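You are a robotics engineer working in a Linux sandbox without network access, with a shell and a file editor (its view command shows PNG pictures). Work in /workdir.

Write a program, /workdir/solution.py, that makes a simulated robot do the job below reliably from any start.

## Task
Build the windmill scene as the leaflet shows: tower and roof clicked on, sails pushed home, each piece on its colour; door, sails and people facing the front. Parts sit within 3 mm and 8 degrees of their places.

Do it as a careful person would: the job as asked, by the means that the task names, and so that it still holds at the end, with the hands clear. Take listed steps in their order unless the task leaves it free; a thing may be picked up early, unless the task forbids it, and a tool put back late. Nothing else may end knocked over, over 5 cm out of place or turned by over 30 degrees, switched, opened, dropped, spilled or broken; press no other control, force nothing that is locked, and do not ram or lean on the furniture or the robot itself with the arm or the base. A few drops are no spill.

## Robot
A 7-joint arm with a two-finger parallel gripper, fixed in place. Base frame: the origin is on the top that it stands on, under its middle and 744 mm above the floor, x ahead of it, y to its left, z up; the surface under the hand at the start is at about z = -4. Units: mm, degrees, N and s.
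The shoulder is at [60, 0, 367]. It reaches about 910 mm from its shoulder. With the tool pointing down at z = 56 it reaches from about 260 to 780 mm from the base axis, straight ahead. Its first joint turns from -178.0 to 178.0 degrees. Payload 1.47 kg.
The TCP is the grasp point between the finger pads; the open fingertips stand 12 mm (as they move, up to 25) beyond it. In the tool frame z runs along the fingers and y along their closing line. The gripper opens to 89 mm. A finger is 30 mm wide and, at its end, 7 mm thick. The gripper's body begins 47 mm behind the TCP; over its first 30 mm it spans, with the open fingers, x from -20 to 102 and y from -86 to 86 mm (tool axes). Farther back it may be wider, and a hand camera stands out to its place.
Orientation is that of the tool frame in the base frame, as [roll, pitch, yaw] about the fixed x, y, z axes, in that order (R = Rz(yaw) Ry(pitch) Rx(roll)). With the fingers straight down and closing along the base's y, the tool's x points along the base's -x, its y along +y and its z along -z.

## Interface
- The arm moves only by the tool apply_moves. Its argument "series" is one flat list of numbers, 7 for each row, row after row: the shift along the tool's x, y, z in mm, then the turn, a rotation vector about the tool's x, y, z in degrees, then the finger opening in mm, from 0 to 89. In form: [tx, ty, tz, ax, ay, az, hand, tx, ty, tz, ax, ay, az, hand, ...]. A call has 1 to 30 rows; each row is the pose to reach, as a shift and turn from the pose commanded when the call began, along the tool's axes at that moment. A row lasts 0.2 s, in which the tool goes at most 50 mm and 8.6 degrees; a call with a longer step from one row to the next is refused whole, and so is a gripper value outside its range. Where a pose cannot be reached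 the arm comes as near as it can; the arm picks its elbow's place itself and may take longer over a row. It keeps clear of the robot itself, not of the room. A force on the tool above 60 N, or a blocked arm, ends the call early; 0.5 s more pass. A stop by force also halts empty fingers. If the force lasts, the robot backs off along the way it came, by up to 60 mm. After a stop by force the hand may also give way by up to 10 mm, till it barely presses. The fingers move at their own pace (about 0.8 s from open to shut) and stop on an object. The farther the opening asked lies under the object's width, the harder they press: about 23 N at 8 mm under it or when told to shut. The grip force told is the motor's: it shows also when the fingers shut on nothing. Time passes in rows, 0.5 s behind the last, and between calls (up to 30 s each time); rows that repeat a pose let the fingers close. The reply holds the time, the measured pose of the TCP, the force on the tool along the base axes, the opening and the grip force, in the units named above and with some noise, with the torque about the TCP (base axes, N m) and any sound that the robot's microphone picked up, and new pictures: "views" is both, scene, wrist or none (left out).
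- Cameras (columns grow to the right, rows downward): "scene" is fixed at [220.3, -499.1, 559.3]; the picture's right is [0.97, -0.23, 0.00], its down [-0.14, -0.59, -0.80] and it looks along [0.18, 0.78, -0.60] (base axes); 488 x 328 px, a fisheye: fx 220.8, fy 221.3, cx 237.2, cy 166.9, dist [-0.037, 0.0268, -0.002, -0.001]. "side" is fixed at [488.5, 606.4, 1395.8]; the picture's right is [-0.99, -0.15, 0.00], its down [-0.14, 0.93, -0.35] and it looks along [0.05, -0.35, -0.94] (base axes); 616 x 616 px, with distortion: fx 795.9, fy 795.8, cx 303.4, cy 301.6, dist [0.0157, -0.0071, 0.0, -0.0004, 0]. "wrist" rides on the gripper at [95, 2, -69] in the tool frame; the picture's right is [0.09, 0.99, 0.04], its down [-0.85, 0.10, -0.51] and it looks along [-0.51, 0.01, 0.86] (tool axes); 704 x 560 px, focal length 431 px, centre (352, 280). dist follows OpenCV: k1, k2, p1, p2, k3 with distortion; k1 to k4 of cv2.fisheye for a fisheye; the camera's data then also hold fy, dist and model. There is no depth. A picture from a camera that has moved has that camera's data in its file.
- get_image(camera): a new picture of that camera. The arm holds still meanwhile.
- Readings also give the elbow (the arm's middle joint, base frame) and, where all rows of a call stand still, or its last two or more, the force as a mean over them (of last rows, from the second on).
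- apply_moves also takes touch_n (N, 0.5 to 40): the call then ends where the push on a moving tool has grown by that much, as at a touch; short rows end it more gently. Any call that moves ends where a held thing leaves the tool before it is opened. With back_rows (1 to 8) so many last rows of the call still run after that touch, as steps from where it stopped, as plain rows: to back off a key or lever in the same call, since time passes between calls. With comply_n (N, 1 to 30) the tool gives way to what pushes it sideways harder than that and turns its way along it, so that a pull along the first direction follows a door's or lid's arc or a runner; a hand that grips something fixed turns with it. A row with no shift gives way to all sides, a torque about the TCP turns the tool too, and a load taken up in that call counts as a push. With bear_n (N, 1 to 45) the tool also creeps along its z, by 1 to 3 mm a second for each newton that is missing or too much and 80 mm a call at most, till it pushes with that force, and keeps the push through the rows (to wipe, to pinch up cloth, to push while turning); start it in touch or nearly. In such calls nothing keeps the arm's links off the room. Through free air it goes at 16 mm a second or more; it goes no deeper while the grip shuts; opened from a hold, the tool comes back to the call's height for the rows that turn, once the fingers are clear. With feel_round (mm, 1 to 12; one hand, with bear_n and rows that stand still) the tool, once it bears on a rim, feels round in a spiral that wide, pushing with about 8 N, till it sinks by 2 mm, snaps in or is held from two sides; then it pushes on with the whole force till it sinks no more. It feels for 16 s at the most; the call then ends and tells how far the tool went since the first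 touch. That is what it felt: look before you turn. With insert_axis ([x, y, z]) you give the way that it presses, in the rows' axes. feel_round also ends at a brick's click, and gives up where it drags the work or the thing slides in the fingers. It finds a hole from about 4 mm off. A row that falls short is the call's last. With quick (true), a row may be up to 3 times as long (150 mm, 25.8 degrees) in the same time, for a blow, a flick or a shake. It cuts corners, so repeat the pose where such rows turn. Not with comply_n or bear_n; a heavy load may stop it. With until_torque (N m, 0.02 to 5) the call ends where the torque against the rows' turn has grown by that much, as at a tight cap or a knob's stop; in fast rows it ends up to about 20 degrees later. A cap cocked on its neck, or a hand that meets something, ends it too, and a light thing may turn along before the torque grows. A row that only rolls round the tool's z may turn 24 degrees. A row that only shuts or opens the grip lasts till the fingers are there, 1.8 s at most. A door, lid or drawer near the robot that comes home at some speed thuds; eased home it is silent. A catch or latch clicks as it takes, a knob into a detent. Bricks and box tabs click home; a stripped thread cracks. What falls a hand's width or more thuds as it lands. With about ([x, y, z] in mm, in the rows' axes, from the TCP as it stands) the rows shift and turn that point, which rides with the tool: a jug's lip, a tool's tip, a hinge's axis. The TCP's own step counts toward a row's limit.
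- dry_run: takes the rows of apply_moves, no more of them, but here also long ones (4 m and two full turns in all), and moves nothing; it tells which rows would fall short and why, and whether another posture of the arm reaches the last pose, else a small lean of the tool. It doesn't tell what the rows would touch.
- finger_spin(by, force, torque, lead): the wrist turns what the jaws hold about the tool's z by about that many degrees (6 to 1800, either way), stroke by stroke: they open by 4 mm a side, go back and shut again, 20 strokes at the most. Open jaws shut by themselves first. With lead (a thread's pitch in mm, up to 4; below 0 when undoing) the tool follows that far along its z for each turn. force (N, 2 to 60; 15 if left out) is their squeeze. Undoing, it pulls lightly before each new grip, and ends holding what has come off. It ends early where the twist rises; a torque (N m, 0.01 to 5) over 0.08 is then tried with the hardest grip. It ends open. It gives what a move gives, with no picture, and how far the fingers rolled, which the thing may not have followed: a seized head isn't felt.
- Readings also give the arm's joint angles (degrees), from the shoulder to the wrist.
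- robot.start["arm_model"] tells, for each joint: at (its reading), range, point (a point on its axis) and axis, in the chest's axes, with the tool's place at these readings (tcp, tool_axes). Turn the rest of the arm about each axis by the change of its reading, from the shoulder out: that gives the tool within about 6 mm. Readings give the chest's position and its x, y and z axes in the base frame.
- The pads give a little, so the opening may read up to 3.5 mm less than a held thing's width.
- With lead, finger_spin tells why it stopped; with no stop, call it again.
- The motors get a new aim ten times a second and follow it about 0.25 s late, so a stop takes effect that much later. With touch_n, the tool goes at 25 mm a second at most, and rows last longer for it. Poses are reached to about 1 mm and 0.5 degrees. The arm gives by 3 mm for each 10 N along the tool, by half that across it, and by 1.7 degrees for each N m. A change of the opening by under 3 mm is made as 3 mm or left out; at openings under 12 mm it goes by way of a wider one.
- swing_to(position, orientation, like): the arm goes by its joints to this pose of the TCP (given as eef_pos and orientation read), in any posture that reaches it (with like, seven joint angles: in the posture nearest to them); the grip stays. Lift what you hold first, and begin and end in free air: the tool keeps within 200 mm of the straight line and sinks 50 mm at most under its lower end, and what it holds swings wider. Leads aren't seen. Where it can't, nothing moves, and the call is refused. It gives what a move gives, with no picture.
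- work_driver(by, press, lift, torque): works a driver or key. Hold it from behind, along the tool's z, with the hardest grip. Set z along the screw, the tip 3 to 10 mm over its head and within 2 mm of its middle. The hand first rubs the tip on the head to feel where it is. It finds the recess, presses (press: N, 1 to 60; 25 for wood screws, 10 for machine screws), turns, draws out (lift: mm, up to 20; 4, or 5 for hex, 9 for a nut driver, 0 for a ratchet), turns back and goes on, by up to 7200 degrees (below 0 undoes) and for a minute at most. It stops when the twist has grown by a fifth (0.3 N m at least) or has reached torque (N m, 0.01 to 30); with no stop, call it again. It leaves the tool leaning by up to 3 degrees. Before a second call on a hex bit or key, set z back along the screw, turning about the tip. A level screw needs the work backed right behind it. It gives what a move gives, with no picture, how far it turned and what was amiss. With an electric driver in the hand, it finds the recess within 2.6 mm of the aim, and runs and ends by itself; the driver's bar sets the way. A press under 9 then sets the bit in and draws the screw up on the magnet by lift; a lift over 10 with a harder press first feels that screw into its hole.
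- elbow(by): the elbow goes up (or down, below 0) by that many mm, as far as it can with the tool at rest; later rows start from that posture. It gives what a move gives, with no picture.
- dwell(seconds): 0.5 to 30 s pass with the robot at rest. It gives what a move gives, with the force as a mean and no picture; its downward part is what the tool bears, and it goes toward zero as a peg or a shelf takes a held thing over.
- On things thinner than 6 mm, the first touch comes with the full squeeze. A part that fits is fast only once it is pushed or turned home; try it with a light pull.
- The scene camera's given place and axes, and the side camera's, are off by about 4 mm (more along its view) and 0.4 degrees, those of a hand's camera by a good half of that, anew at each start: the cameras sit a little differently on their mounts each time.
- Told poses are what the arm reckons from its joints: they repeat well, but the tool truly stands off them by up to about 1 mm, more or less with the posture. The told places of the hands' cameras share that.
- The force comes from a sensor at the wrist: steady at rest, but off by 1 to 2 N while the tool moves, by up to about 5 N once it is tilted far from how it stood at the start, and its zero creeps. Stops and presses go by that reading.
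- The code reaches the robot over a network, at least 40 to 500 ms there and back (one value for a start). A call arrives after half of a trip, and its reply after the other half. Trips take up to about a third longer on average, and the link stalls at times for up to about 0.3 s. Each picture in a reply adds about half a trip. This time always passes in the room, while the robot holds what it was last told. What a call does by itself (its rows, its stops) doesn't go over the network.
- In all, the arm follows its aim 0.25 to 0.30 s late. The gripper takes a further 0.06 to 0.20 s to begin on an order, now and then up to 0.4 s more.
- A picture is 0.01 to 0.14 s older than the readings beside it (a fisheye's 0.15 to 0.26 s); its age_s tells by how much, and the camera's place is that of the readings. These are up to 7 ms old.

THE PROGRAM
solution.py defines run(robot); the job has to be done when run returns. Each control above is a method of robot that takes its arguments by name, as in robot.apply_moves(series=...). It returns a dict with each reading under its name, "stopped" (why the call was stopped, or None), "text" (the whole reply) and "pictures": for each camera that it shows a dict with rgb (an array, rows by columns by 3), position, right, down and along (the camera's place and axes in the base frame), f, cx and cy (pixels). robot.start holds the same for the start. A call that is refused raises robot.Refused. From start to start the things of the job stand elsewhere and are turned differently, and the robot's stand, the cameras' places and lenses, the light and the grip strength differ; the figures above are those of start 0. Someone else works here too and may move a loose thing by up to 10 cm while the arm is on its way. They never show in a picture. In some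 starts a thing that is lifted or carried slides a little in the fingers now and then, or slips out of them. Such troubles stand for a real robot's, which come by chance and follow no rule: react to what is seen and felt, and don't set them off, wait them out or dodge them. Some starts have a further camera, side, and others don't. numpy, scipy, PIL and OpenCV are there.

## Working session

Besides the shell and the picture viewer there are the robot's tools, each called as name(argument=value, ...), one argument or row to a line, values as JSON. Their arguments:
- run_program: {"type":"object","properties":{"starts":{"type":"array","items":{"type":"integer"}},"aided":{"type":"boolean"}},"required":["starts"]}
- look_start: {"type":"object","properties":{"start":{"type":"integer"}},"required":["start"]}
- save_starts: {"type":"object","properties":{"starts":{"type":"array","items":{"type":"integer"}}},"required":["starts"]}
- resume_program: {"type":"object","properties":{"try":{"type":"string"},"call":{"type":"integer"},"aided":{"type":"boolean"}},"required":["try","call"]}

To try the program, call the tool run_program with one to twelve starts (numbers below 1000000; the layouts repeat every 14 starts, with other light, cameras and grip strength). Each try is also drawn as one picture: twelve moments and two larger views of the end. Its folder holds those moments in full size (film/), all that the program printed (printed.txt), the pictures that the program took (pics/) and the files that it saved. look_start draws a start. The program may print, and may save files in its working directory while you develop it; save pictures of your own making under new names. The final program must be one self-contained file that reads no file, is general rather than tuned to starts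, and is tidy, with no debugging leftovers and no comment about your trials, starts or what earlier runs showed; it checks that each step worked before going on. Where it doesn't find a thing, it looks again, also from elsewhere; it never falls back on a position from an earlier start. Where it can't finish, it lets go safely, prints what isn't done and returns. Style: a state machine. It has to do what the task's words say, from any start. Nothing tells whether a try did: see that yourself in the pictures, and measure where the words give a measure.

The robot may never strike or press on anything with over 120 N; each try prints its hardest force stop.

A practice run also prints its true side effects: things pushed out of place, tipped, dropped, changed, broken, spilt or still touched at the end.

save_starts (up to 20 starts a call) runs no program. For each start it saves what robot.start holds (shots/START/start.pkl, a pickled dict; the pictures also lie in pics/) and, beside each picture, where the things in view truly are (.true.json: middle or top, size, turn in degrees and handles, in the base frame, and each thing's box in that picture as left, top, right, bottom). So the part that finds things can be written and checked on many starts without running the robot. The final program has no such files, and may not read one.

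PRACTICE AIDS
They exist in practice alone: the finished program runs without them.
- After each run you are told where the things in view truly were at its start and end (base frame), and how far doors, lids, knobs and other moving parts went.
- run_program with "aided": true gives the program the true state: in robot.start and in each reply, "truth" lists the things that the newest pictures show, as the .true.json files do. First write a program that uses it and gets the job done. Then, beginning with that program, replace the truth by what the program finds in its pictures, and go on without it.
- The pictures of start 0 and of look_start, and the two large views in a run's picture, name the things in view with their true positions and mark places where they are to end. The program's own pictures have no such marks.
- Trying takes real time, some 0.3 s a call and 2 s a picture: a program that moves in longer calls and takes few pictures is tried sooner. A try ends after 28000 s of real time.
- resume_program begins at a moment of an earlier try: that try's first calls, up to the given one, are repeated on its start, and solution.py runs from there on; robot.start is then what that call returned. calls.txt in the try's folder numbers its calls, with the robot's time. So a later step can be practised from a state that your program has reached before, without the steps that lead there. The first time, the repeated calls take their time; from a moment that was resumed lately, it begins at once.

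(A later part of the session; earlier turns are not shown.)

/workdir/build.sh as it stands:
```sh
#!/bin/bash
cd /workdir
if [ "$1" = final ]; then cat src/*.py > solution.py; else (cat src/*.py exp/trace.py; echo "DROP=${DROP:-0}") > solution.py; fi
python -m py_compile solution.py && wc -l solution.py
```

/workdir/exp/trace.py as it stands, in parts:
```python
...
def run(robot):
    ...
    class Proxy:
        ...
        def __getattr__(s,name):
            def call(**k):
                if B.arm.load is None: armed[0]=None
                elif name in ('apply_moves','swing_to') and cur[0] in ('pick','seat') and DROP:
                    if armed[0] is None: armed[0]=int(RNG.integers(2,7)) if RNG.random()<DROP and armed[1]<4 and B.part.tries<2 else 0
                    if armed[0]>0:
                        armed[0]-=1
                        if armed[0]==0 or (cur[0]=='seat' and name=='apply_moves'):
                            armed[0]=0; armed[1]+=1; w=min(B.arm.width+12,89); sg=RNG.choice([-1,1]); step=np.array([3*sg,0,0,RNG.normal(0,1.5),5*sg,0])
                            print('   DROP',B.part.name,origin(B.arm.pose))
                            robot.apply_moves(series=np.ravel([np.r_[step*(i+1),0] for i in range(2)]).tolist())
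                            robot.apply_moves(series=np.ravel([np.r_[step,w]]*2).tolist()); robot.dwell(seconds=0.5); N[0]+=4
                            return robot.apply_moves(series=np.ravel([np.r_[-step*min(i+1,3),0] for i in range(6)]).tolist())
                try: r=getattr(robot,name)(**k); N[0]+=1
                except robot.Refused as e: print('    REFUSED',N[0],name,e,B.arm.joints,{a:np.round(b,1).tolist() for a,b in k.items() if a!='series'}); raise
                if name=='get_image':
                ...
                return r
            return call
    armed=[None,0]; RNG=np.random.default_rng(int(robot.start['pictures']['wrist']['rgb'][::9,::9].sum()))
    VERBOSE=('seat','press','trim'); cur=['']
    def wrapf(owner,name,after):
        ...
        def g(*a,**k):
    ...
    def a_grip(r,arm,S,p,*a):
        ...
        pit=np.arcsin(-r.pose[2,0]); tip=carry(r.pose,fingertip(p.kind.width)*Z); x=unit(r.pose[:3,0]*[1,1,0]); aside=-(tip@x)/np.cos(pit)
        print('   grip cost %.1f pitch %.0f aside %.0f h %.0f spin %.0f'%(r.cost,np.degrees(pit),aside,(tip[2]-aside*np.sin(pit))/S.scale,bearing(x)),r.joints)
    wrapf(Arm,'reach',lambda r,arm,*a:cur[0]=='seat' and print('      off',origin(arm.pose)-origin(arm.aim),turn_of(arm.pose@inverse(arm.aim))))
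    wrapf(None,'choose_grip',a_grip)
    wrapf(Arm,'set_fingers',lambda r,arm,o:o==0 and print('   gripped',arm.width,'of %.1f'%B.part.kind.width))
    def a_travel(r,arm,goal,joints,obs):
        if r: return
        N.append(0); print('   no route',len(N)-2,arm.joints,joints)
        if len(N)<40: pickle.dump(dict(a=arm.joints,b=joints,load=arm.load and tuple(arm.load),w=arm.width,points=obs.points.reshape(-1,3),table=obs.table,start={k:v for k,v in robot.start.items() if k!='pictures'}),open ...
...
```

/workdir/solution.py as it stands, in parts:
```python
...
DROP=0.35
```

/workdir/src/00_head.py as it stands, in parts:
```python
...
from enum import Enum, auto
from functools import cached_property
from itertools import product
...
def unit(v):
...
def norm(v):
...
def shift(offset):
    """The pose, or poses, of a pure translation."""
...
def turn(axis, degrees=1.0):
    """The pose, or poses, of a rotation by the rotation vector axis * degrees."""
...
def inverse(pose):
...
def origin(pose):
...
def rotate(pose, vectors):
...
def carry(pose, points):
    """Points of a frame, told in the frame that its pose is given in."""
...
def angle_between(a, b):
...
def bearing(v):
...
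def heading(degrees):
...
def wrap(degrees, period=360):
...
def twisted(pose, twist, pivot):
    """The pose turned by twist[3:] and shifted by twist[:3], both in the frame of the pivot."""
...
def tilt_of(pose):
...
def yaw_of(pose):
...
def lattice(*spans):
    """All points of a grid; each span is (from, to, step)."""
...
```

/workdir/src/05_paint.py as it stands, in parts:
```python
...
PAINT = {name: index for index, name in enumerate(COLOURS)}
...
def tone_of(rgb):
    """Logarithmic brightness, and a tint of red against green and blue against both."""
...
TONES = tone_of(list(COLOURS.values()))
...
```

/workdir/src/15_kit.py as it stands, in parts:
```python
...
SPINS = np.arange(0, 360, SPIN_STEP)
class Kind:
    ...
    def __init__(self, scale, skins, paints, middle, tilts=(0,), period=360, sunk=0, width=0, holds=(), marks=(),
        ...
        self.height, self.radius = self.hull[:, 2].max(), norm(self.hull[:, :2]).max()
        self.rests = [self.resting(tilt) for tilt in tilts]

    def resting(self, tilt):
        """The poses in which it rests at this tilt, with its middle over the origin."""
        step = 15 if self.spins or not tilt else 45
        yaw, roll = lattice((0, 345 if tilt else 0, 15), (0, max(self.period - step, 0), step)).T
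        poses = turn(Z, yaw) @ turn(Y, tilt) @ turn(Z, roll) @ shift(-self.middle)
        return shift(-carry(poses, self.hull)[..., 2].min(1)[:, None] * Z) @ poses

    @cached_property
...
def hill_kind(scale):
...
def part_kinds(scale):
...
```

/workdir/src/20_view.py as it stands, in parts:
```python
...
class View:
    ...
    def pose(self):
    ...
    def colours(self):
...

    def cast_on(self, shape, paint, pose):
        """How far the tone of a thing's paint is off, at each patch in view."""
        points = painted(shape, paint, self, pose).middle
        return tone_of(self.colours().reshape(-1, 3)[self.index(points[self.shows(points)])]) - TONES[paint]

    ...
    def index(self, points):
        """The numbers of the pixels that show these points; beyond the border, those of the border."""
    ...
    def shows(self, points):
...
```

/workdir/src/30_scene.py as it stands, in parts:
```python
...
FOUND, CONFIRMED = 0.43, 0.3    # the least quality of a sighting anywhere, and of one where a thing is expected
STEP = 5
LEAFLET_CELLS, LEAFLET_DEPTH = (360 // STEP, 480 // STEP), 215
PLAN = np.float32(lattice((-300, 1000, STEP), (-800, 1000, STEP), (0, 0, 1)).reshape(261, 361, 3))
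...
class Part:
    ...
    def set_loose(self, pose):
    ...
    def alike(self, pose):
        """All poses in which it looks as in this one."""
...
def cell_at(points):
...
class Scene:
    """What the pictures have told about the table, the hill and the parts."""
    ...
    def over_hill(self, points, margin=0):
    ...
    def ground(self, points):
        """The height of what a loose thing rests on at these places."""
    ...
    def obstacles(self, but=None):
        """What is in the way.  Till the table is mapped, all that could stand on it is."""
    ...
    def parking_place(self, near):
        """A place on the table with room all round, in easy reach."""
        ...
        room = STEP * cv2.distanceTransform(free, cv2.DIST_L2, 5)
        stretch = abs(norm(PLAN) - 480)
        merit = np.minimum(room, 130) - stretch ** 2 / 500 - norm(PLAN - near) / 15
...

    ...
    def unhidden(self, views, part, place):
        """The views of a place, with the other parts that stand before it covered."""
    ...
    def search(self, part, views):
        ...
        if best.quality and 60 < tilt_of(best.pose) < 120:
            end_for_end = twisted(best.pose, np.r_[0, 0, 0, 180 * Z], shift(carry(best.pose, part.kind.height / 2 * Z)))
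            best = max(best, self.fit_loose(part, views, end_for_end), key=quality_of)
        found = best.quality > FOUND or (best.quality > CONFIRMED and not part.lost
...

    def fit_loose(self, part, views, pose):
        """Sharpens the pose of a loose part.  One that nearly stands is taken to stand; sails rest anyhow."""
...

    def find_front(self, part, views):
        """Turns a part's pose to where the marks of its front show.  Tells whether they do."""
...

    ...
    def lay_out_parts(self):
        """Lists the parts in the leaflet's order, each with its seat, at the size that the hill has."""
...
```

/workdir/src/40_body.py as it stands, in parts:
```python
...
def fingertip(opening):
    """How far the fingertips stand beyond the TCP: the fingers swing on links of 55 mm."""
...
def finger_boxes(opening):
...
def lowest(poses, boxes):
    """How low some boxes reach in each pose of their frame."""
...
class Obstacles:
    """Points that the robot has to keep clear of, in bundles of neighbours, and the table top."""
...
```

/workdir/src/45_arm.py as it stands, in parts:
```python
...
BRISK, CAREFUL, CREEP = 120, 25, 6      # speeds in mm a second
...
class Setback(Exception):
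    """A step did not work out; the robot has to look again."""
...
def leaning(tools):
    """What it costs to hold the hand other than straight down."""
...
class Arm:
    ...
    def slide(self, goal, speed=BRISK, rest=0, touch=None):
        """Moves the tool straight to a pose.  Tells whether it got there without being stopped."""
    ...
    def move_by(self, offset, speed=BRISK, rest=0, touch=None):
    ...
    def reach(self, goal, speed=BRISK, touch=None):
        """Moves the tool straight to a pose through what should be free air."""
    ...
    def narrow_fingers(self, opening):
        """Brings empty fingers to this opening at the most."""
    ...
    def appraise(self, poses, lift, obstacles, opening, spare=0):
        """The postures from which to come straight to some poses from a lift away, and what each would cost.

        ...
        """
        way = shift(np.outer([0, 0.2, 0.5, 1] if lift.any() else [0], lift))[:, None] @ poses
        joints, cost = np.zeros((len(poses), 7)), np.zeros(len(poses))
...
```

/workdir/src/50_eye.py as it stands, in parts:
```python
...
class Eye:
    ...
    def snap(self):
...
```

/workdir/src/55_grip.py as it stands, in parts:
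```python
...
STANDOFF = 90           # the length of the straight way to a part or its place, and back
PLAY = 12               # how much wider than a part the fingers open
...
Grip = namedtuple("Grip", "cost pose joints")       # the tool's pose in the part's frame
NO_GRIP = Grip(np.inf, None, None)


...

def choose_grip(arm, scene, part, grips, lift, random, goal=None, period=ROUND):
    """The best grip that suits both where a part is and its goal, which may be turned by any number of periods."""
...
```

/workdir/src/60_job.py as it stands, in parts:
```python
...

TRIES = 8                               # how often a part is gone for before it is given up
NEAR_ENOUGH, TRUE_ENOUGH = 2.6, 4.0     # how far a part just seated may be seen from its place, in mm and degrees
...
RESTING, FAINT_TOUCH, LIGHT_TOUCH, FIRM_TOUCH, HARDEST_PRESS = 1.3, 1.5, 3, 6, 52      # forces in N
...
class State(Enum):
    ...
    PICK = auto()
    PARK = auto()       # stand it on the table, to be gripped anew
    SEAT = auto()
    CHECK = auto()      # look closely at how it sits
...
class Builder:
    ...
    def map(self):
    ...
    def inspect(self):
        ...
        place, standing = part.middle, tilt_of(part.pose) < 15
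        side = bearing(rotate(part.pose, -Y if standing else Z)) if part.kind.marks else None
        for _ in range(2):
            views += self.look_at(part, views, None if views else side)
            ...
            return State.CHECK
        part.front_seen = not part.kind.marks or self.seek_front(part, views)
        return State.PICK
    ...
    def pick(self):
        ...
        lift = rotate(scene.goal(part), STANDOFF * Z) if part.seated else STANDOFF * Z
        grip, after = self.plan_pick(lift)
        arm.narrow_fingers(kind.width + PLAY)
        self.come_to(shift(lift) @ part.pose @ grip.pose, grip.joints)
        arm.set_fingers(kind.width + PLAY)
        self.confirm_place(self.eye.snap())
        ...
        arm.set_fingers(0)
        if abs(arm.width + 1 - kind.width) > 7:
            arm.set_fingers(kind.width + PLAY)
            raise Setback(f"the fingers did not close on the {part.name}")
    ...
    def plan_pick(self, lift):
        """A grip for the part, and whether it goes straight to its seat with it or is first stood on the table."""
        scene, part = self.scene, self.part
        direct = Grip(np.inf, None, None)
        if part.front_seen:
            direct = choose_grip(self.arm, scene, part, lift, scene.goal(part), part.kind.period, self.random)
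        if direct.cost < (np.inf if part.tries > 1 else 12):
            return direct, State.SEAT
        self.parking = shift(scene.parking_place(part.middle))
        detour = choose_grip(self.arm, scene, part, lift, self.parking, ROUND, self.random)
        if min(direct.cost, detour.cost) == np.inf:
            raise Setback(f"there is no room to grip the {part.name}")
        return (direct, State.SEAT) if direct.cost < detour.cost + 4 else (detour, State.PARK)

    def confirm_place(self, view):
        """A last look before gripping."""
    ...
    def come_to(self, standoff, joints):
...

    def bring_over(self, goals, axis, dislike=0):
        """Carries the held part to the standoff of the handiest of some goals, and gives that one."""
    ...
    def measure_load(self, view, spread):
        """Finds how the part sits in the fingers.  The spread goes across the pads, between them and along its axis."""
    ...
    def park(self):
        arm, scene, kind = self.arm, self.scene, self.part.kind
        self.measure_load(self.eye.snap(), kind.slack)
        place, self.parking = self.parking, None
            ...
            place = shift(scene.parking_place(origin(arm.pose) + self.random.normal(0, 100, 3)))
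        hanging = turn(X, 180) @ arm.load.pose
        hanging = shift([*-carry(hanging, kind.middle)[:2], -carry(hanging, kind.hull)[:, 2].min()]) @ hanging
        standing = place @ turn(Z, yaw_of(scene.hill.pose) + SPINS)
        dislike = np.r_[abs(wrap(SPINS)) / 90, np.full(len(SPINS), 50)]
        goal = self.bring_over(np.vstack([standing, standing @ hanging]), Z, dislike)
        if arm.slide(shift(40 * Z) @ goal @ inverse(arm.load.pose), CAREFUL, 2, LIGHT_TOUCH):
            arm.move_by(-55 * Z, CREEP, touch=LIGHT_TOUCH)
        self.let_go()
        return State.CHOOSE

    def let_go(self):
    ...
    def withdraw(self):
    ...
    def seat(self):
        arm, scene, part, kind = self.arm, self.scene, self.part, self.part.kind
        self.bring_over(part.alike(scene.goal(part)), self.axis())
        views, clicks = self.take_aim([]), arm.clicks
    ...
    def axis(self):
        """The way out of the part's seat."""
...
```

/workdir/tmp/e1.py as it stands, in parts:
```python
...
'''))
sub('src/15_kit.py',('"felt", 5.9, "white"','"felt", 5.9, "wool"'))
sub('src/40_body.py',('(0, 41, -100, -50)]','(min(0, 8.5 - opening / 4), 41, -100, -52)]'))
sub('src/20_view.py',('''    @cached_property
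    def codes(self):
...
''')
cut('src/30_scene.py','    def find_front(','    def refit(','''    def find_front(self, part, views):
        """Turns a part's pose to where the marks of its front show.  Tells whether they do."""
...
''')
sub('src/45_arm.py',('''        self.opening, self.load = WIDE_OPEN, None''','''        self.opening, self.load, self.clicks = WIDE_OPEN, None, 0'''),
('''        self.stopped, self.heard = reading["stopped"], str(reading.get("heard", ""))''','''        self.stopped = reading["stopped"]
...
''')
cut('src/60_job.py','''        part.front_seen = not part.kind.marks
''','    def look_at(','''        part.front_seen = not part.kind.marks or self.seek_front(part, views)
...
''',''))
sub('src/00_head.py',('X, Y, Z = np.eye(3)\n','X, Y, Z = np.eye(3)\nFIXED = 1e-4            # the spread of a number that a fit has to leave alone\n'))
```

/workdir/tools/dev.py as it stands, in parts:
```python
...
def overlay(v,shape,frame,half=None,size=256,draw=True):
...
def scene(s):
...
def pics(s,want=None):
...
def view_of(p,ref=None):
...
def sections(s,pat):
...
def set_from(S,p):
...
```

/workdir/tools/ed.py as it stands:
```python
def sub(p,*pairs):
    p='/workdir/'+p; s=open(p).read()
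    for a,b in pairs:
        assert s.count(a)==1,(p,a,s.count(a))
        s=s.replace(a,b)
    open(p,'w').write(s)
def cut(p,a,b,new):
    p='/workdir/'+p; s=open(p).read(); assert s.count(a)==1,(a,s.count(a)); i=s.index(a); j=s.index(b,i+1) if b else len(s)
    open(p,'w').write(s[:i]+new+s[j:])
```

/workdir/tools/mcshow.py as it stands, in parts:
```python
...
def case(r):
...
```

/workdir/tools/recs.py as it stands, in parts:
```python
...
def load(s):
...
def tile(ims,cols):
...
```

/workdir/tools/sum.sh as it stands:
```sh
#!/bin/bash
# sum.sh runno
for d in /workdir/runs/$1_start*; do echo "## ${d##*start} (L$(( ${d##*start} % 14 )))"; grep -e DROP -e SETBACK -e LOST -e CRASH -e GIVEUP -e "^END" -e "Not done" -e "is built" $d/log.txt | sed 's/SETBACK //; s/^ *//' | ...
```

View /workdir/tmp/a.png

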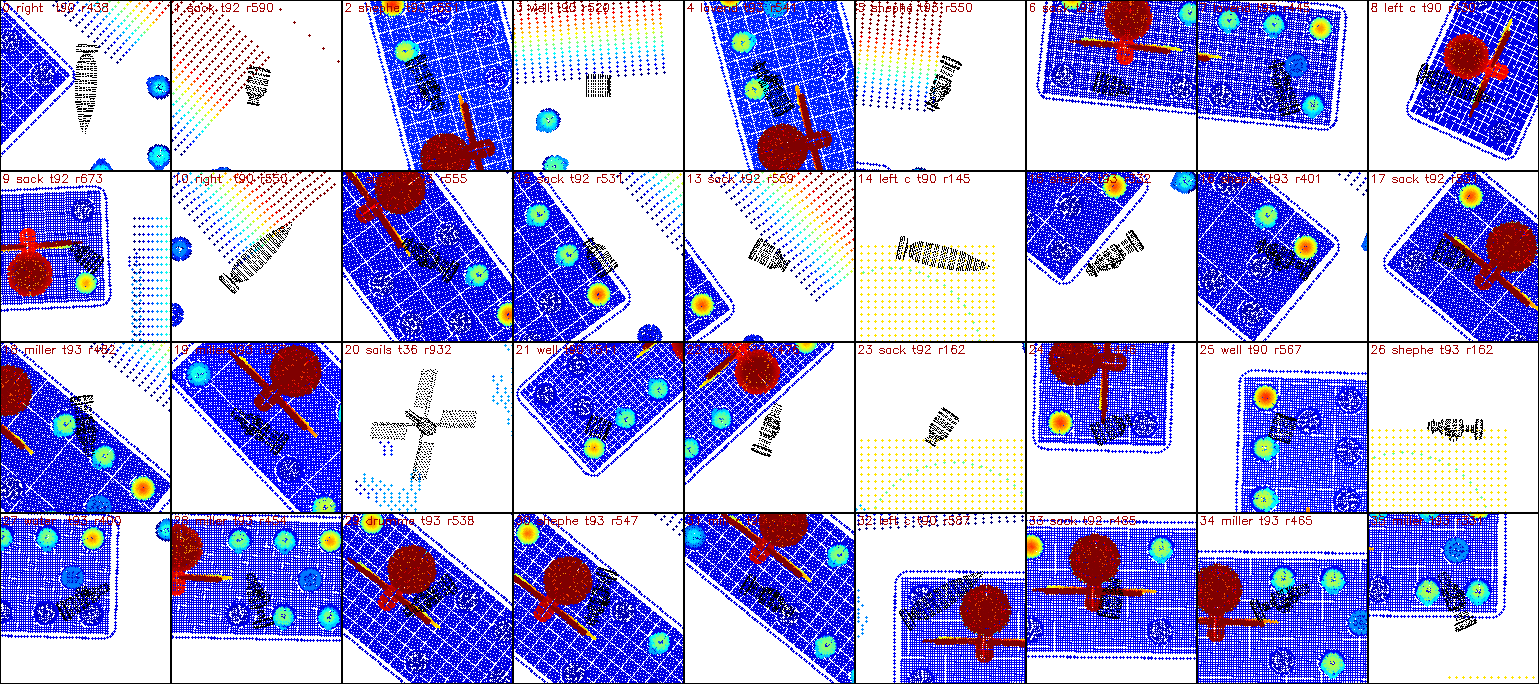

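```bash
cd /workdir && cat >> src/55_grip.py <<'E'


def shove_strokes(scene, part):
    """The strokes by which a hemmed-in part could be pushed, and the dislike of each: more room is better."""
    points, strokes = scene.points(part), np.vstack([length * heading(SPINS) for length in (30, 60)])
    others = Obstacles(points[points[:, 2] > part.points[:, 2].min() + 7], -np.inf)
    gaps = np.array([others.gaps(shift(share * strokes) @ part.pose, part.kind.boxes) for share in np.linspace(0, 1, 7)])
    ends = part.middle + strokes
    room = others.gaps(shift(ends), [(-45, 45, -45, 45, -45, 200, 45)])
    fine = (gaps.min(0) > np.minimum(gaps[0] - 1.5, 2)) & scene.open[cell_at(ends + 50 * unit(strokes))]
    return strokes[fine], (abs(norm(ends) - HANDY_REACH) / 40 - room / 5)[fine]


def choose_shove(arm, scene, part, random):
    """Where the shut fingertips can be set down behind a part, and the stroke that pushes it toward the open."""
    azimuth, lean, roll = lattice((0, 330, 30), (0, 56, 28), (0, 270, 90)).T
    tips = turn(Z, azimuth) @ turn(Y, 180 - lean) @ turn(Z, roll) @ shift(-fingertip(0) * Z)
    tips = shift(np.outer(part.points[:, 2].min() + 6 - lowest(tips, finger_boxes(0)), Z)) @ tips
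    itself, everything, others = Obstacles(part.points, -np.inf), scene.obstacles(), scene.obstacles(part)
    options = [(dislike + 8 * abs(share - 0.45) + random.random(), stroke, carry(part.pose, share * part.kind.height * Z))
               for stroke, dislike in zip(*shove_strokes(scene, part)) for share in (0.45, 0.1, 0.8)]
    best = Shove(np.inf, None, None, None)
    for dislike, stroke, point in sorted(options, key=lambda option: option[0]):
        if dislike + 3 > best.cost:
            break
        behind = shift(point * [1, 1, 0] - np.outer(range(15, 90, 5), unit(stroke)))[:, None] @ tips
        free = itself.gaps(behind.reshape(-1, 4, 4), finger_boxes(0)).reshape(len(behind), -1) > 3
        poses = behind[free.argmax(0), np.arange(len(tips))]
        joints, cost = arm.appraise(poses, -STANDOFF * poses[:, :3, 2], everything, 0)
        if cost.min() < np.inf:
            cost += dislike + leaning(poses) + arm.appraise(poses, stroke, others, 0)[1]
        if cost.min() < best.cost:
            best = Shove(cost.min(), poses[cost.argmin()], joints[cost.argmin()], stroke)
    return best
E
python - <<'E'
import sys; sys.path.insert(0,'tools')
from ed import sub
sub('src/55_grip.py',('NO_GRIP = Grip(np.inf, None, None)\n','Shove = namedtuple("Shove", "cost pose joints stroke")\nNO_GRIP = Grip(np.inf, None, None)\n'))
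sub('src/45_arm.py',("way = shift(np.outer([0, 0.2, 0.5, 1] if lift.any() else [0], lift))[:, None] @ poses","way = shift(np.multiply.outer([0, 0.2, 0.5, 1] if lift.any() else [0], np.atleast_2d(lift))) @ poses"))
sub('src/30_scene.py',("stretch = abs(norm(PLAN) - 480)","stretch = abs(norm(PLAN) - HANDY_REACH)"),("STEP = 5\n","HANDY_REACH = 480\nSTEP = 5\n"))
E
cd tools; cat > mc2.py <<'E'
from mcshow import *
def two(r):
    arm,S,p=case(r); rng=np.random.default_rng(0); out=[]; t=time.time()
    for k in range(3):
        s=choose_shove(arm,S,p,rng)
        if s.pose is None: out.append('X%d'%len(shove_strokes(S,p)[0])); break
        g=S.ground(p.middle); p.pose=shift(s.stroke)@p.pose; 
        if S.ground(p.middle)<g:
            while S.over_hill(p.points,12).any(): p.pose=shift(s.stroke/10)@p.pose
            p.pose=shift((S.table-g)*Z)@p.pose; out.append('fall')
        out.append('%.0f/%.0f'%(norm(s.stroke),180-tilt_of(s.pose)))
        if choose_grip(arm,S,p,makeshift_grips,90*Z,rng).cost<np.inf: out.append('ok'); break
    return ' '.join(out)+' %.0fs'%(time.time()-t)
if __name__=='__main__':
    A=pickle.load(open('/workdir/tmp/mc.pkl','rb')); R_=[r for r in A if r[3]=='none']+[r for r in A if r[3]=='cleared']
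    with Pool(2) as pool: print(' | '.join('%d: %s'%x for x in enumerate(pool.map(two,R_,1))))
E
time OMP_NUM_THREADS=1 python mc2.py
```

```text
0: 60/0 ok 4s | 1: 60/56 ok 6s | 2: 30/28 ok 3s | 3: 30/28 30/28 30/0 43s | 4: 30/28 X48 120s | 5: 60/56 ok 11s | 6: fall 60/28 ok 1s | 7: 30/28 30/0 ok 29s | 8: 60/56 ok 10s | 9: X20 22s | 10: 60/28 ok 3s | 11: 60/28 ok 11s | 12: fall 60/28 ok 11s | 13: 30/28 30/28 30/28 ok 46s | 14: 30/28 60/28 60/28 ok 50s | 15: 60/28 X18 31s | 16: 60/56 ok 13s | 17: 60/28 ok 10s | 18: X5 6s | 19: 60/56 ok 9s | 20: X44 39s | 21: X14 12s | 22: 60/28 ok 14s | 23: 60/28 ok 14s | 24: fall 60/56 30/28 30/28 35s | 25: 30/28 30/28 30/28 51s | 26: 60/56 ok 11s | 27: fall 60/28 ok 2s | 28: 60/0 ok 3s | 29: 60/56 ok 19s | 30: 60/28 30/28 ok 50s | 31: fall 60/28 ok 12s | 32: fall 60/28 30/0 30/0 34s | 33: 60/56 ok 55s | 34: X21 26s | 35: 30/0 30/56 X48 150s | 36: 60/28 ok 7s | 37: 60/28 ok 5s | 38: 60/28 ok 3s | 39: 60/28 ok 6s
real	9m28.808s
user	16m56.718s
sys	0m1.474s
```

```bash
cd /workdir && python - <<'E'
import sys; sys.path.insert(0,'tools')
from ed import sub
sub('src/60_job.py',
("TRIES = 8                               #","TRIES = 16                              #"),
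('''    PARK = auto()       # stand it on the table, to be gripped anew
''','''    SHOVE = auto()      # push it out from where the fingers have no room
    PARK = auto()       # set it down in the open, as upright as can be, to be gripped anew
'''),
('''        grip, after = self.plan_pick(lift)
''','''        grip, after = self.plan_pick(lift)
        if grip is NO_GRIP:
            return State.CHOOSE if part.seated else State.SHOVE
'''),
("        if abs(arm.width + 1 - kind.width) > 7:\n","        if not min(kind.width - 8, 2 * kind.waist) < arm.width + 3 < kind.width + 9:\n"),
('''        """A grip for the part, and whether it goes straight to its seat with it or is first stood on the table."""
        scene, part = self.scene, self.part
        direct = Grip(np.inf, None, None)
        if part.front_seen:
            direct = choose_grip(self.arm, scene, part, lift, scene.goal(part), part.kind.period, self.random)
        if direct.cost < (np.inf if part.tries > 1 else 12):
            return direct, State.SEAT
        self.parking = shift(scene.parking_place(part.middle))
        detour = choose_grip(self.arm, scene, part, lift, self.parking, ROUND, self.random)
        if min(direct.cost, detour.cost) == np.inf:
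            raise Setback(f"there is no room to grip the {part.name}")
        return (direct, State.SEAT) if direct.cost < detour.cost + 4 else (detour, State.PARK)
''','''        """A grip for the part, and whether it goes straight to its seat with it or is first set down on the table."""
        scene, part = self.scene, self.part
        best_of = partial(choose_grip, self.arm, scene, part, lift, self.random)
        direct = best_of(proper_grips, scene.goal(part), part.kind.period) if part.front_seen else NO_GRIP
        if direct.cost < (np.inf if part.tries > 1 else 12):
            return direct, State.SEAT
        self.parking = shift(scene.parking_place(part.middle))
        detour = best_of(proper_grips, self.parking)
        if detour is NO_GRIP and not part.seated and tilt_of(part.pose) > 15:
            detour = best_of(makeshift_grips)
        return (direct, State.SEAT) if direct.cost < detour.cost + 4 else (detour, State.PARK)

    def shove(self):
        arm, part = self.arm, self.part
        shove = choose_shove(arm, self.scene, part, self.random)
        if shove.cost == np.inf:
            part.tries += TRIES // 4
            raise Setback(f"there is no room to get at the {part.name}")
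        arm.narrow_fingers(0)
        self.come_to(shove.pose @ shift(-STANDOFF * Z), shove.joints)
        self.confirm_place(self.eye.snap())
        arm.reach(shove.pose, CAREFUL, LIGHT_TOUCH)
        arm.move_by(shove.stroke, CREEP, touch=LIGHT_TOUCH)
        part.set_loose(arm.pose @ inverse(shove.pose) @ part.pose)
        arm.slide(shove.pose, CAREFUL)
        self.withdraw()
        return State.CHOOSE
'''),
('''        hanging = turn(X, 180) @ arm.load.pose
        hanging = shift([*-carry(hanging, kind.middle)[:2], -carry(hanging, kind.hull)[:, 2].min()]) @ hanging
        standing = place @ turn(Z, yaw_of(scene.hill.pose) + SPINS)
        dislike = np.r_[abs(wrap(SPINS)) / 90, np.full(len(SPINS), 50)]
        goal = self.bring_over(np.vstack([standing, standing @ hanging]), Z, dislike)
        if arm.slide(shift(40 * Z) @ goal @ inverse(arm.load.pose), CAREFUL, 2, LIGHT_TOUCH):
            arm.move_by(-55 * Z, CREEP, touch=LIGHT_TOUCH)
        self.let_go()
        return State.CHOOSE
''','''        goal = self.bring_over(Z, *self.ways_to_park(place))
        if arm.slide(shift(40 * Z) @ goal @ inverse(arm.load.pose), CAREFUL, 2, LIGHT_TOUCH):
            arm.move_by(-55 * Z, CREEP, touch=LIGHT_TOUCH)
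        if tilt_of(goal) > 15:
            self.way_out = arm.pose @ shift(-STANDOFF * Z)
        self.let_go()
        return State.CHOOSE

    def ways_to_park(self, place):
        """The poses in which the held part could be left at a place, and the dislike of each.

        Best it stands.  Else it lies so that a leaning hand gets at its top, or is left as it hangs.
        """
        arm, kind = self.arm, self.part.kind
        standing = place @ turn(Z, yaw_of(self.scene.hill.pose) + SPINS)
        next_grips = standing @ shift(50 * Z) @ turn(Y, 220)
        awkward = np.minimum(arm.appraise(next_grips, 0 * Z, self.scene.obstacles(), kind.width + PLAY)[1], 20)
        ways = [(standing, abs(wrap(SPINS)) / 90), (standing @ kind.grounded(turn(X, 180) @ arm.load.pose), awkward + 300)]
        for tilt, side in product(kind.tilts[1:], (90, -90)):
            lying = kind.grounded(turn(Y, tilt) @ turn(Z, side - bearing(arm.load.pose[1, :3])))
            ways.append((standing @ shift(4 * Z) @ lying, awkward + 20 + tilt))
        return [np.concatenate(column) for column in zip(*ways)]
'''),
("    def bring_over(self, goals, axis, dislike=0):","    def bring_over(self, axis, goals, dislike=0):"),
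("self.bring_over(part.alike(scene.goal(part)), self.axis())","self.bring_over(self.axis(), part.alike(scene.goal(part)))"),
("        arm, scene, kind = self.arm, self.scene, self.part.kind\n        self.measure_load(self.eye.snap(), kind.slack)","        arm, scene = self.arm, self.scene\n        self.measure_load(self.eye.snap(), self.part.kind.slack)"),
("        if not min(kind.width - 8, 2 * kind.waist) < arm.width + 3 < kind.width + 9:\n","        if not (kind.width - 8 if after is State.SEAT else 5) < arm.width < kind.width + 6:\n"),
)
sub('src/15_kit.py',
('''        self.rests = [self.resting(tilt) for tilt in tilts]
''','''        self.tilts, self.rests = tilts, [self.resting(tilt) for tilt in tilts]
'''),
('''        """The poses in which it rests at this tilt, with its middle over the origin."""
''','''        """The poses in which it rests at this tilt."""
'''),
('''        poses = turn(Z, yaw) @ turn(Y, tilt) @ turn(Z, roll) @ shift(-self.middle)
        return shift(-carry(poses, self.hull)[..., 2].min(1)[:, None] * Z) @ poses
''','''        return self.grounded(turn(Z, yaw) @ turn(Y, tilt) @ turn(Z, roll))

    def grounded(self, poses):
        """The poses shifted so that it touches the ground, with its middle over the origin."""
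        height = carry(poses, self.hull)[..., 2].min(-1, keepdims=True)
        return shift(-carry(poses, self.middle) * [1, 1, 0] - height * Z) @ poses
'''))
sub('src/55_grip.py',("def choose_grip(arm, scene, part, grips, lift, random, goal","def choose_grip(arm, scene, part, lift, random, grips, goal"))
sub('src/00_head.py',("import cached_property","import cached_property, partial"))
E
sed -i 's/choose_grip(arm,S,p,\([a-z_]*\),90\*Z,rng/choose_grip(arm,S,p,90*Z,rng,\1/' tools/mc.py tools/mc2.py; sed -n 60,70p src/00_head.py
cd tools; cat > t43.py <<'E'
from dev import *
from multiprocessing import Pool
cv2.setNumThreads(1)
def one(s):
    sec=[x for _,x in sections(s,'INSPECT well') if len(x)==2]
    if not sec: return None
    n=sec[0]; P=pics(s,n); V=[view_of(P[i]) for i in n]; S=Scene(V[0].camera); r=P[n[-1]+1]; S.scale,S.table=r['scale'],r['table']; S.hill.kind=hill_kind(S.scale); S.lay_out_parts(); set_from(S,r)
    p=[q for q in S.parts if q.name=='well'][0]
    if p.pose is None: return None
    f=p.pose@shift(p.kind.height*Z)@turn(X,180)
    return '%.2f/%.2f'%(S.fit_loose(p,V,p.pose).quality,S.fit_loose(p,V,f).quality)
if __name__=='__main__':
    S=[os.path.basename(os.path.dirname(d)) for d in sorted(glob.glob('/workdir/runs/02[0-7]_*/views.pkl'))]
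    with Pool(2) as pool: print(*pool.map(one,S,1))
E
OMP_NUM_THREADS=1 python t43.py
```

```text
    return pose[..., :3, 3]


def rotate(pose, vectors):
    return vectors @ np.swapaxes(pose[..., :3, :3], -1, -2)


def carry(pose, points):
    """Points of a frame, told in the frame that its pose is given in."""
    return rotate(pose, points) + (origin(pose)[..., None, :] if np.ndim(points) > 1 else origin(pose))

0.61/0.61 0.78/0.77 0.74/0.71 0.68/0.61 0.72/0.74 0.72/0.73 0.69/0.73 0.75/0.73 0.72/0.72 0.61/0.54 0.71/0.69 0.64/0.66 0.63/0.65 0.73/0.72 0.54/0.51 0.73/0.71 0.67/0.65 0.68/0.69 0.76/0.75 0.64/0.56 0.63/0.63 0.75/0.73 0.70/0.69 0.67/0.66 0.62/0.62 0.63/0.65 0.64/0.62 0.63/0.62 0.60/0.56 0.78/0.77 0.80/0.80 0.75/0.70 0.73/0.74 0.82/0.77 0.77/0.74 0.66/0.68 0.64/0.69 0.72/0.71 0.76/0.74 0.60/0.51 0.62/0.71 0.76/0.69 0.73/0.72 0.69/0.62
```

```bash
cd /workdir/tools; cat ../src/05_paint.py | sed -n 3,50p; cat > t44.py <<'E'
from dev import *
ims=[]
for d in sorted(glob.glob('/workdir/runs/02[0-7]_*/views.pkl'))[::2]:
    s=os.path.basename(os.path.dirname(d)); sec=[x for _,x in sections(s,'INSPECT well') if len(x)==2]
    n=sec[0]; P=pics(s,n[:1]); v=view_of(P[n[0]]); r=P[n[-1]+1]; k=part_kinds(r['scale'])['well']
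    ims.append(overlay(v,k.shape,inverse(v.pose)@r['poses']['well'][0],size=128,draw=False))
cv2.imwrite('/workdir/tmp/a.png',tile(ims,11))
E
python t44.py
```

```text
# RGB of each paint in a picture that is balanced on the table top.
COLOURS = {
    "table": (80, 100, 92), "plaster": (113, 103, 72), "hollow": (70, 64, 45), "stone": (122, 117, 93),
    "door": (20, 44, 77), "black": (28, 31, 33), "timber": (38, 30, 23), "tile": (108, 55, 38),
    "brass": (49, 43, 18), "axle": (100, 85, 42), "knob": (68, 26, 22), "spar": (56, 41, 31),
    "cloth": (102, 101, 87), "green spot": (26, 54, 31), "green": (24, 42, 25), "brown": (44, 33, 27),
    "red": (80, 26, 28), "yellow": (90, 76, 27), "sacking": (82, 74, 38), "slate": (26, 28, 28),
    "white": (112, 116, 109), "purple": (49, 33, 76), "blue": (24, 42, 82), "water": (30, 50, 67),
    "linen": (86, 86, 76), "skin": (78, 61, 46), "grey": (58, 66, 69), "felt": (35, 33, 31),
    "straw": (127, 112, 61), "bread": (66, 50, 29), "lilac": (78, 70, 101), "jug": (33, 60, 40),
    "wool": (104, 106, 94),
}
PAINT = {name: index for index, name in enumerate(COLOURS)}
TABLE = PAINT["table"]
DARK = 8                # added to every colour, so that the grain of dark ones counts less


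def tone_of(rgb):
    """Logarithmic brightness, and a tint of red against green and blue against both."""
    mix = np.float32([[1 / 3, 1, -0.5], [1 / 3, -1, -0.5], [1 / 3, 0, 1]])
    return np.log(np.asarray(rgb, np.float32) + DARK) @ mix


TONES = tone_of(list(COLOURS.values()))


def colour_code(rgb, cast=0):
    """Sorts colours into 16 steps of brightness and 64 x 64 tints, finest near the table's."""
    tone = tone_of(rgb) - np.float32(TONES[TABLE] + cast)
    light = np.clip(11 + 5 * tone[..., 0], 0, 15).astype(np.uint16)
    tint = np.clip(32 + 9 * np.arcsinh(10 * tone[..., 1:]), 0, 63).astype(np.uint16)
    return (light * 64 + tint[..., 0]) * 64 + tint[..., 1]


def likeness_table(cast=0):
    """How like each paint each coded colour is, from 0 to 1; a last row stands for no paint."""
    steps = np.indices((16, 64, 64), np.float32).reshape(3, -1).T + 0.5
    light, tint = TONES[TABLE, 0] + (steps[:, 0] - 11) / 5, TONES[TABLE, 1:] + np.sinh((steps[:, 1:] - 32) / 9) / 10
    likeness = np.zeros((len(TONES) + 1, len(steps)), np.float32)
    for row, name, tone in zip(likeness, COLOURS, TONES):
        tone, sharpness = tone + cast * (name != "table"), 0.15 if name == "door" else 0.5
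        shade = np.maximum(light - tone[0] - 0.3, 0) / 0.25 + np.maximum(tone[0] - light - 0.6, 0) / 0.35
        strength, hue, off = norm(tone[1:]), unit(tone[1:]), tint - tone[1:]
        row[:] = np.exp(-sharpness * (shade ** 2 + (off @ hue / (0.12 + 0.2 * strength)) ** 2
                                      + (off @ [hue[1], -hue[0]] / (0.09 + 0.16 * strength)) ** 2))
    likeness[TABLE] *= np.exp(-(norm(tint - TONES[TABLE, 1:]) / (0.04 + 1.7 * np.exp(-light))) ** 4)
    return np.where(np.arange(len(likeness))[:, None] == TABLE, likeness, likeness * (1 - likeness[TABLE]))
```

View /workdir/tmp/a.png

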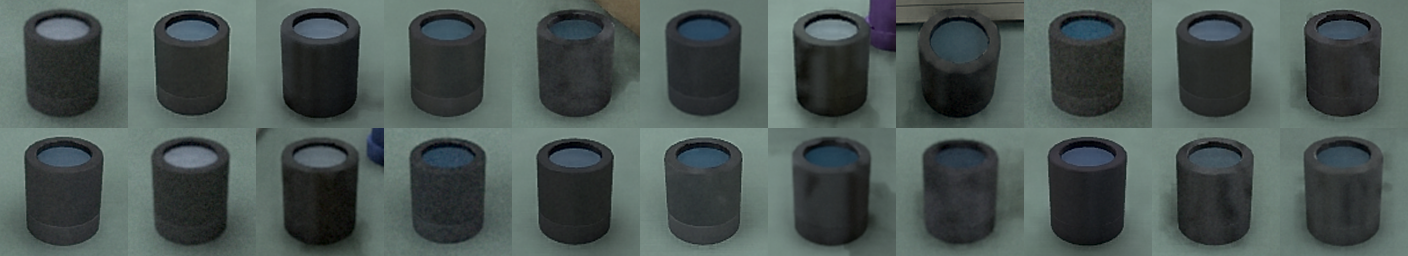

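```bash
cd /workdir; cat >> src/20_view.py <<'E'


def basin_evidence(kind, view, pose):
    """Above zero where a picture shows a basin within the rim of a part's top, below where that is plain."""
    frame = inverse(view.pose) @ pose
    rings = carry(frame, kind.height * Z + kind.radius * np.multiply.outer([0.35, 0.85], heading(SPINS)))
    if angle_between(rotate(frame, Z), -origin(frame)) > 62 or not view.shows(rings).all():
        return 0
    return norm(np.subtract(*np.median(view.tones(rings), 1))) - 0.15
E
python - <<'E'
import sys; sys.path.insert(0,'tools')
from ed import sub
sub('src/20_view.py',('''    def cast_on(self''','''    def tones(self, points):
        return tone_of(self.colours().reshape(-1, 3)[self.index(points)])

    def cast_on(self'''),("return tone_of(self.colours().reshape(-1, 3)[self.index(points[self.shows(points)])]) - TONES[paint]","return self.tones(points[self.shows(points)]) - TONES[paint]"))
sub('src/30_scene.py',('''            end_for_end = twisted(best.pose, np.r_[0, 0, 0, 180 * Z], shift(carry(best.pose, part.kind.height / 2 * Z)))
''','''            end_for_end = twisted(best.pose, np.r_[0, 0, 0, 180 * Z], shift(carry(best.pose, part.kind.height / 2 * Z)))
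'''),('''    def find_front(self''','''    def find_top(self, part, views):
        """Turns the pose of the well, whose ends have the same outline, to where its water shows."""
        views, over = self.unhidden(views, part, part.middle), part.pose @ shift(part.kind.height * Z) @ turn(X, 180)
        part.pose = max(part.pose, over, key=lambda pose: sum(basin_evidence(part.kind, view, pose) for view in views))

    def find_front(self'''))
sub('src/60_job.py',('''        side = bearing(rotate(part.pose, -Y if standing else Z)) if part.kind.marks else None
''','''        side = bearing(rotate(part.pose, -Y if standing else Z)) if part.kind.marks or not standing else None
'''),('''        part.front_seen = not part.kind.marks or''','''        if PAINT["water"] in part.kind.paints:
            scene.find_top(part, views)
        part.front_seen = not part.kind.marks or'''))
E
cd tools; sed -i "s|return '%.2f/%.2f'.*|return '%.2f/%.2f'%tuple(basin_evidence(p.kind,v,p.pose) for v in V)|" t43.py; OMP_NUM_THREADS=1 python t43.py
```

```text
0.63/0.37 0.37/0.33 0.43/0.41 0.51/0.56 0.36/0.47 0.55/0.30 0.40/0.58 0.63/0.39 0.29/0.21 0.40/0.47 0.51/0.46 0.56/0.26 0.37/0.26 0.34/0.48 0.31/0.03 0.24/0.45 0.59/0.54 0.32/0.18 0.39/0.45 0.58/0.46 0.24/0.47 0.31/0.29 0.37/0.62 0.49/0.48 0.61/0.40 0.74/0.51 0.41/0.37 0.74/0.40 0.40/0.49 0.37/0.44 0.39/0.43 0.27/0.42 0.42/0.52 0.47/0.33 0.60/0.38 0.63/0.43 0.23/0.27 0.19/0.34 0.36/0.39 0.35/0.51 0.14/0.30 0.49/0.30 0.23/0.29 0.52/0.50
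```

```bash
cd /workdir && python - <<'E'
import sys; sys.path.insert(0,'tools')
from ed import sub
sub('exp/trace.py',("int(RNG.integers(2,7)) if RNG.random()<DROP and armed[1]<4","int(RNG.integers(3,9)) if RNG.random()<DROP*{'well':2.5,'sails':1.5}.get(B.part.name,1) and armed[1]<5"),
("    wrapf(None,'choose_grip',a_grip)\n","""    wrapf(None,'choose_grip',a_grip)
    wrapf(None,'choose_shove',lambda r,*a:print('   SHOVE',r.pose is not None and ('%.1f'%r.cost,origin(r.pose),round(180-tilt_of(r.pose)),r.stroke)))
    wrapf(None,'basin_evidence',lambda r,*a:r and print('   basin %.2f'%r))
    wrapf(Builder,'bring_over',lambda r,*a:cur[0]=='park' and print('   PARKED tilt %.0f'%tilt_of(r),origin(r)))
"""),
("        print('   grip cost %.1f pitch","        if a[2] is makeshift_grips: print('   MAKESHIFT %.0f'%(180-tilt_of(r.pose)))\n        print('   grip cost %.1f pitch"),
("VERBOSE=('seat','press','trim')","VERBOSE=('seat','press','trim','shove')"))
E
sed -i 's/-e DROP/-e DROP -e MAKESHIFT -e "^   SHOVE"/' tools/sum.sh; awk 'length>120{print FILENAME": "FNR}' src/*.py; DROP=0.3 ./build.sh; python -m pyflakes <(cat src/*.py)
```

```text
src/55_grip.py: 62
src/55_grip.py: 75
src/60_job.py: 260
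2260 solution.py
python3.13: No module named pyflakes
```

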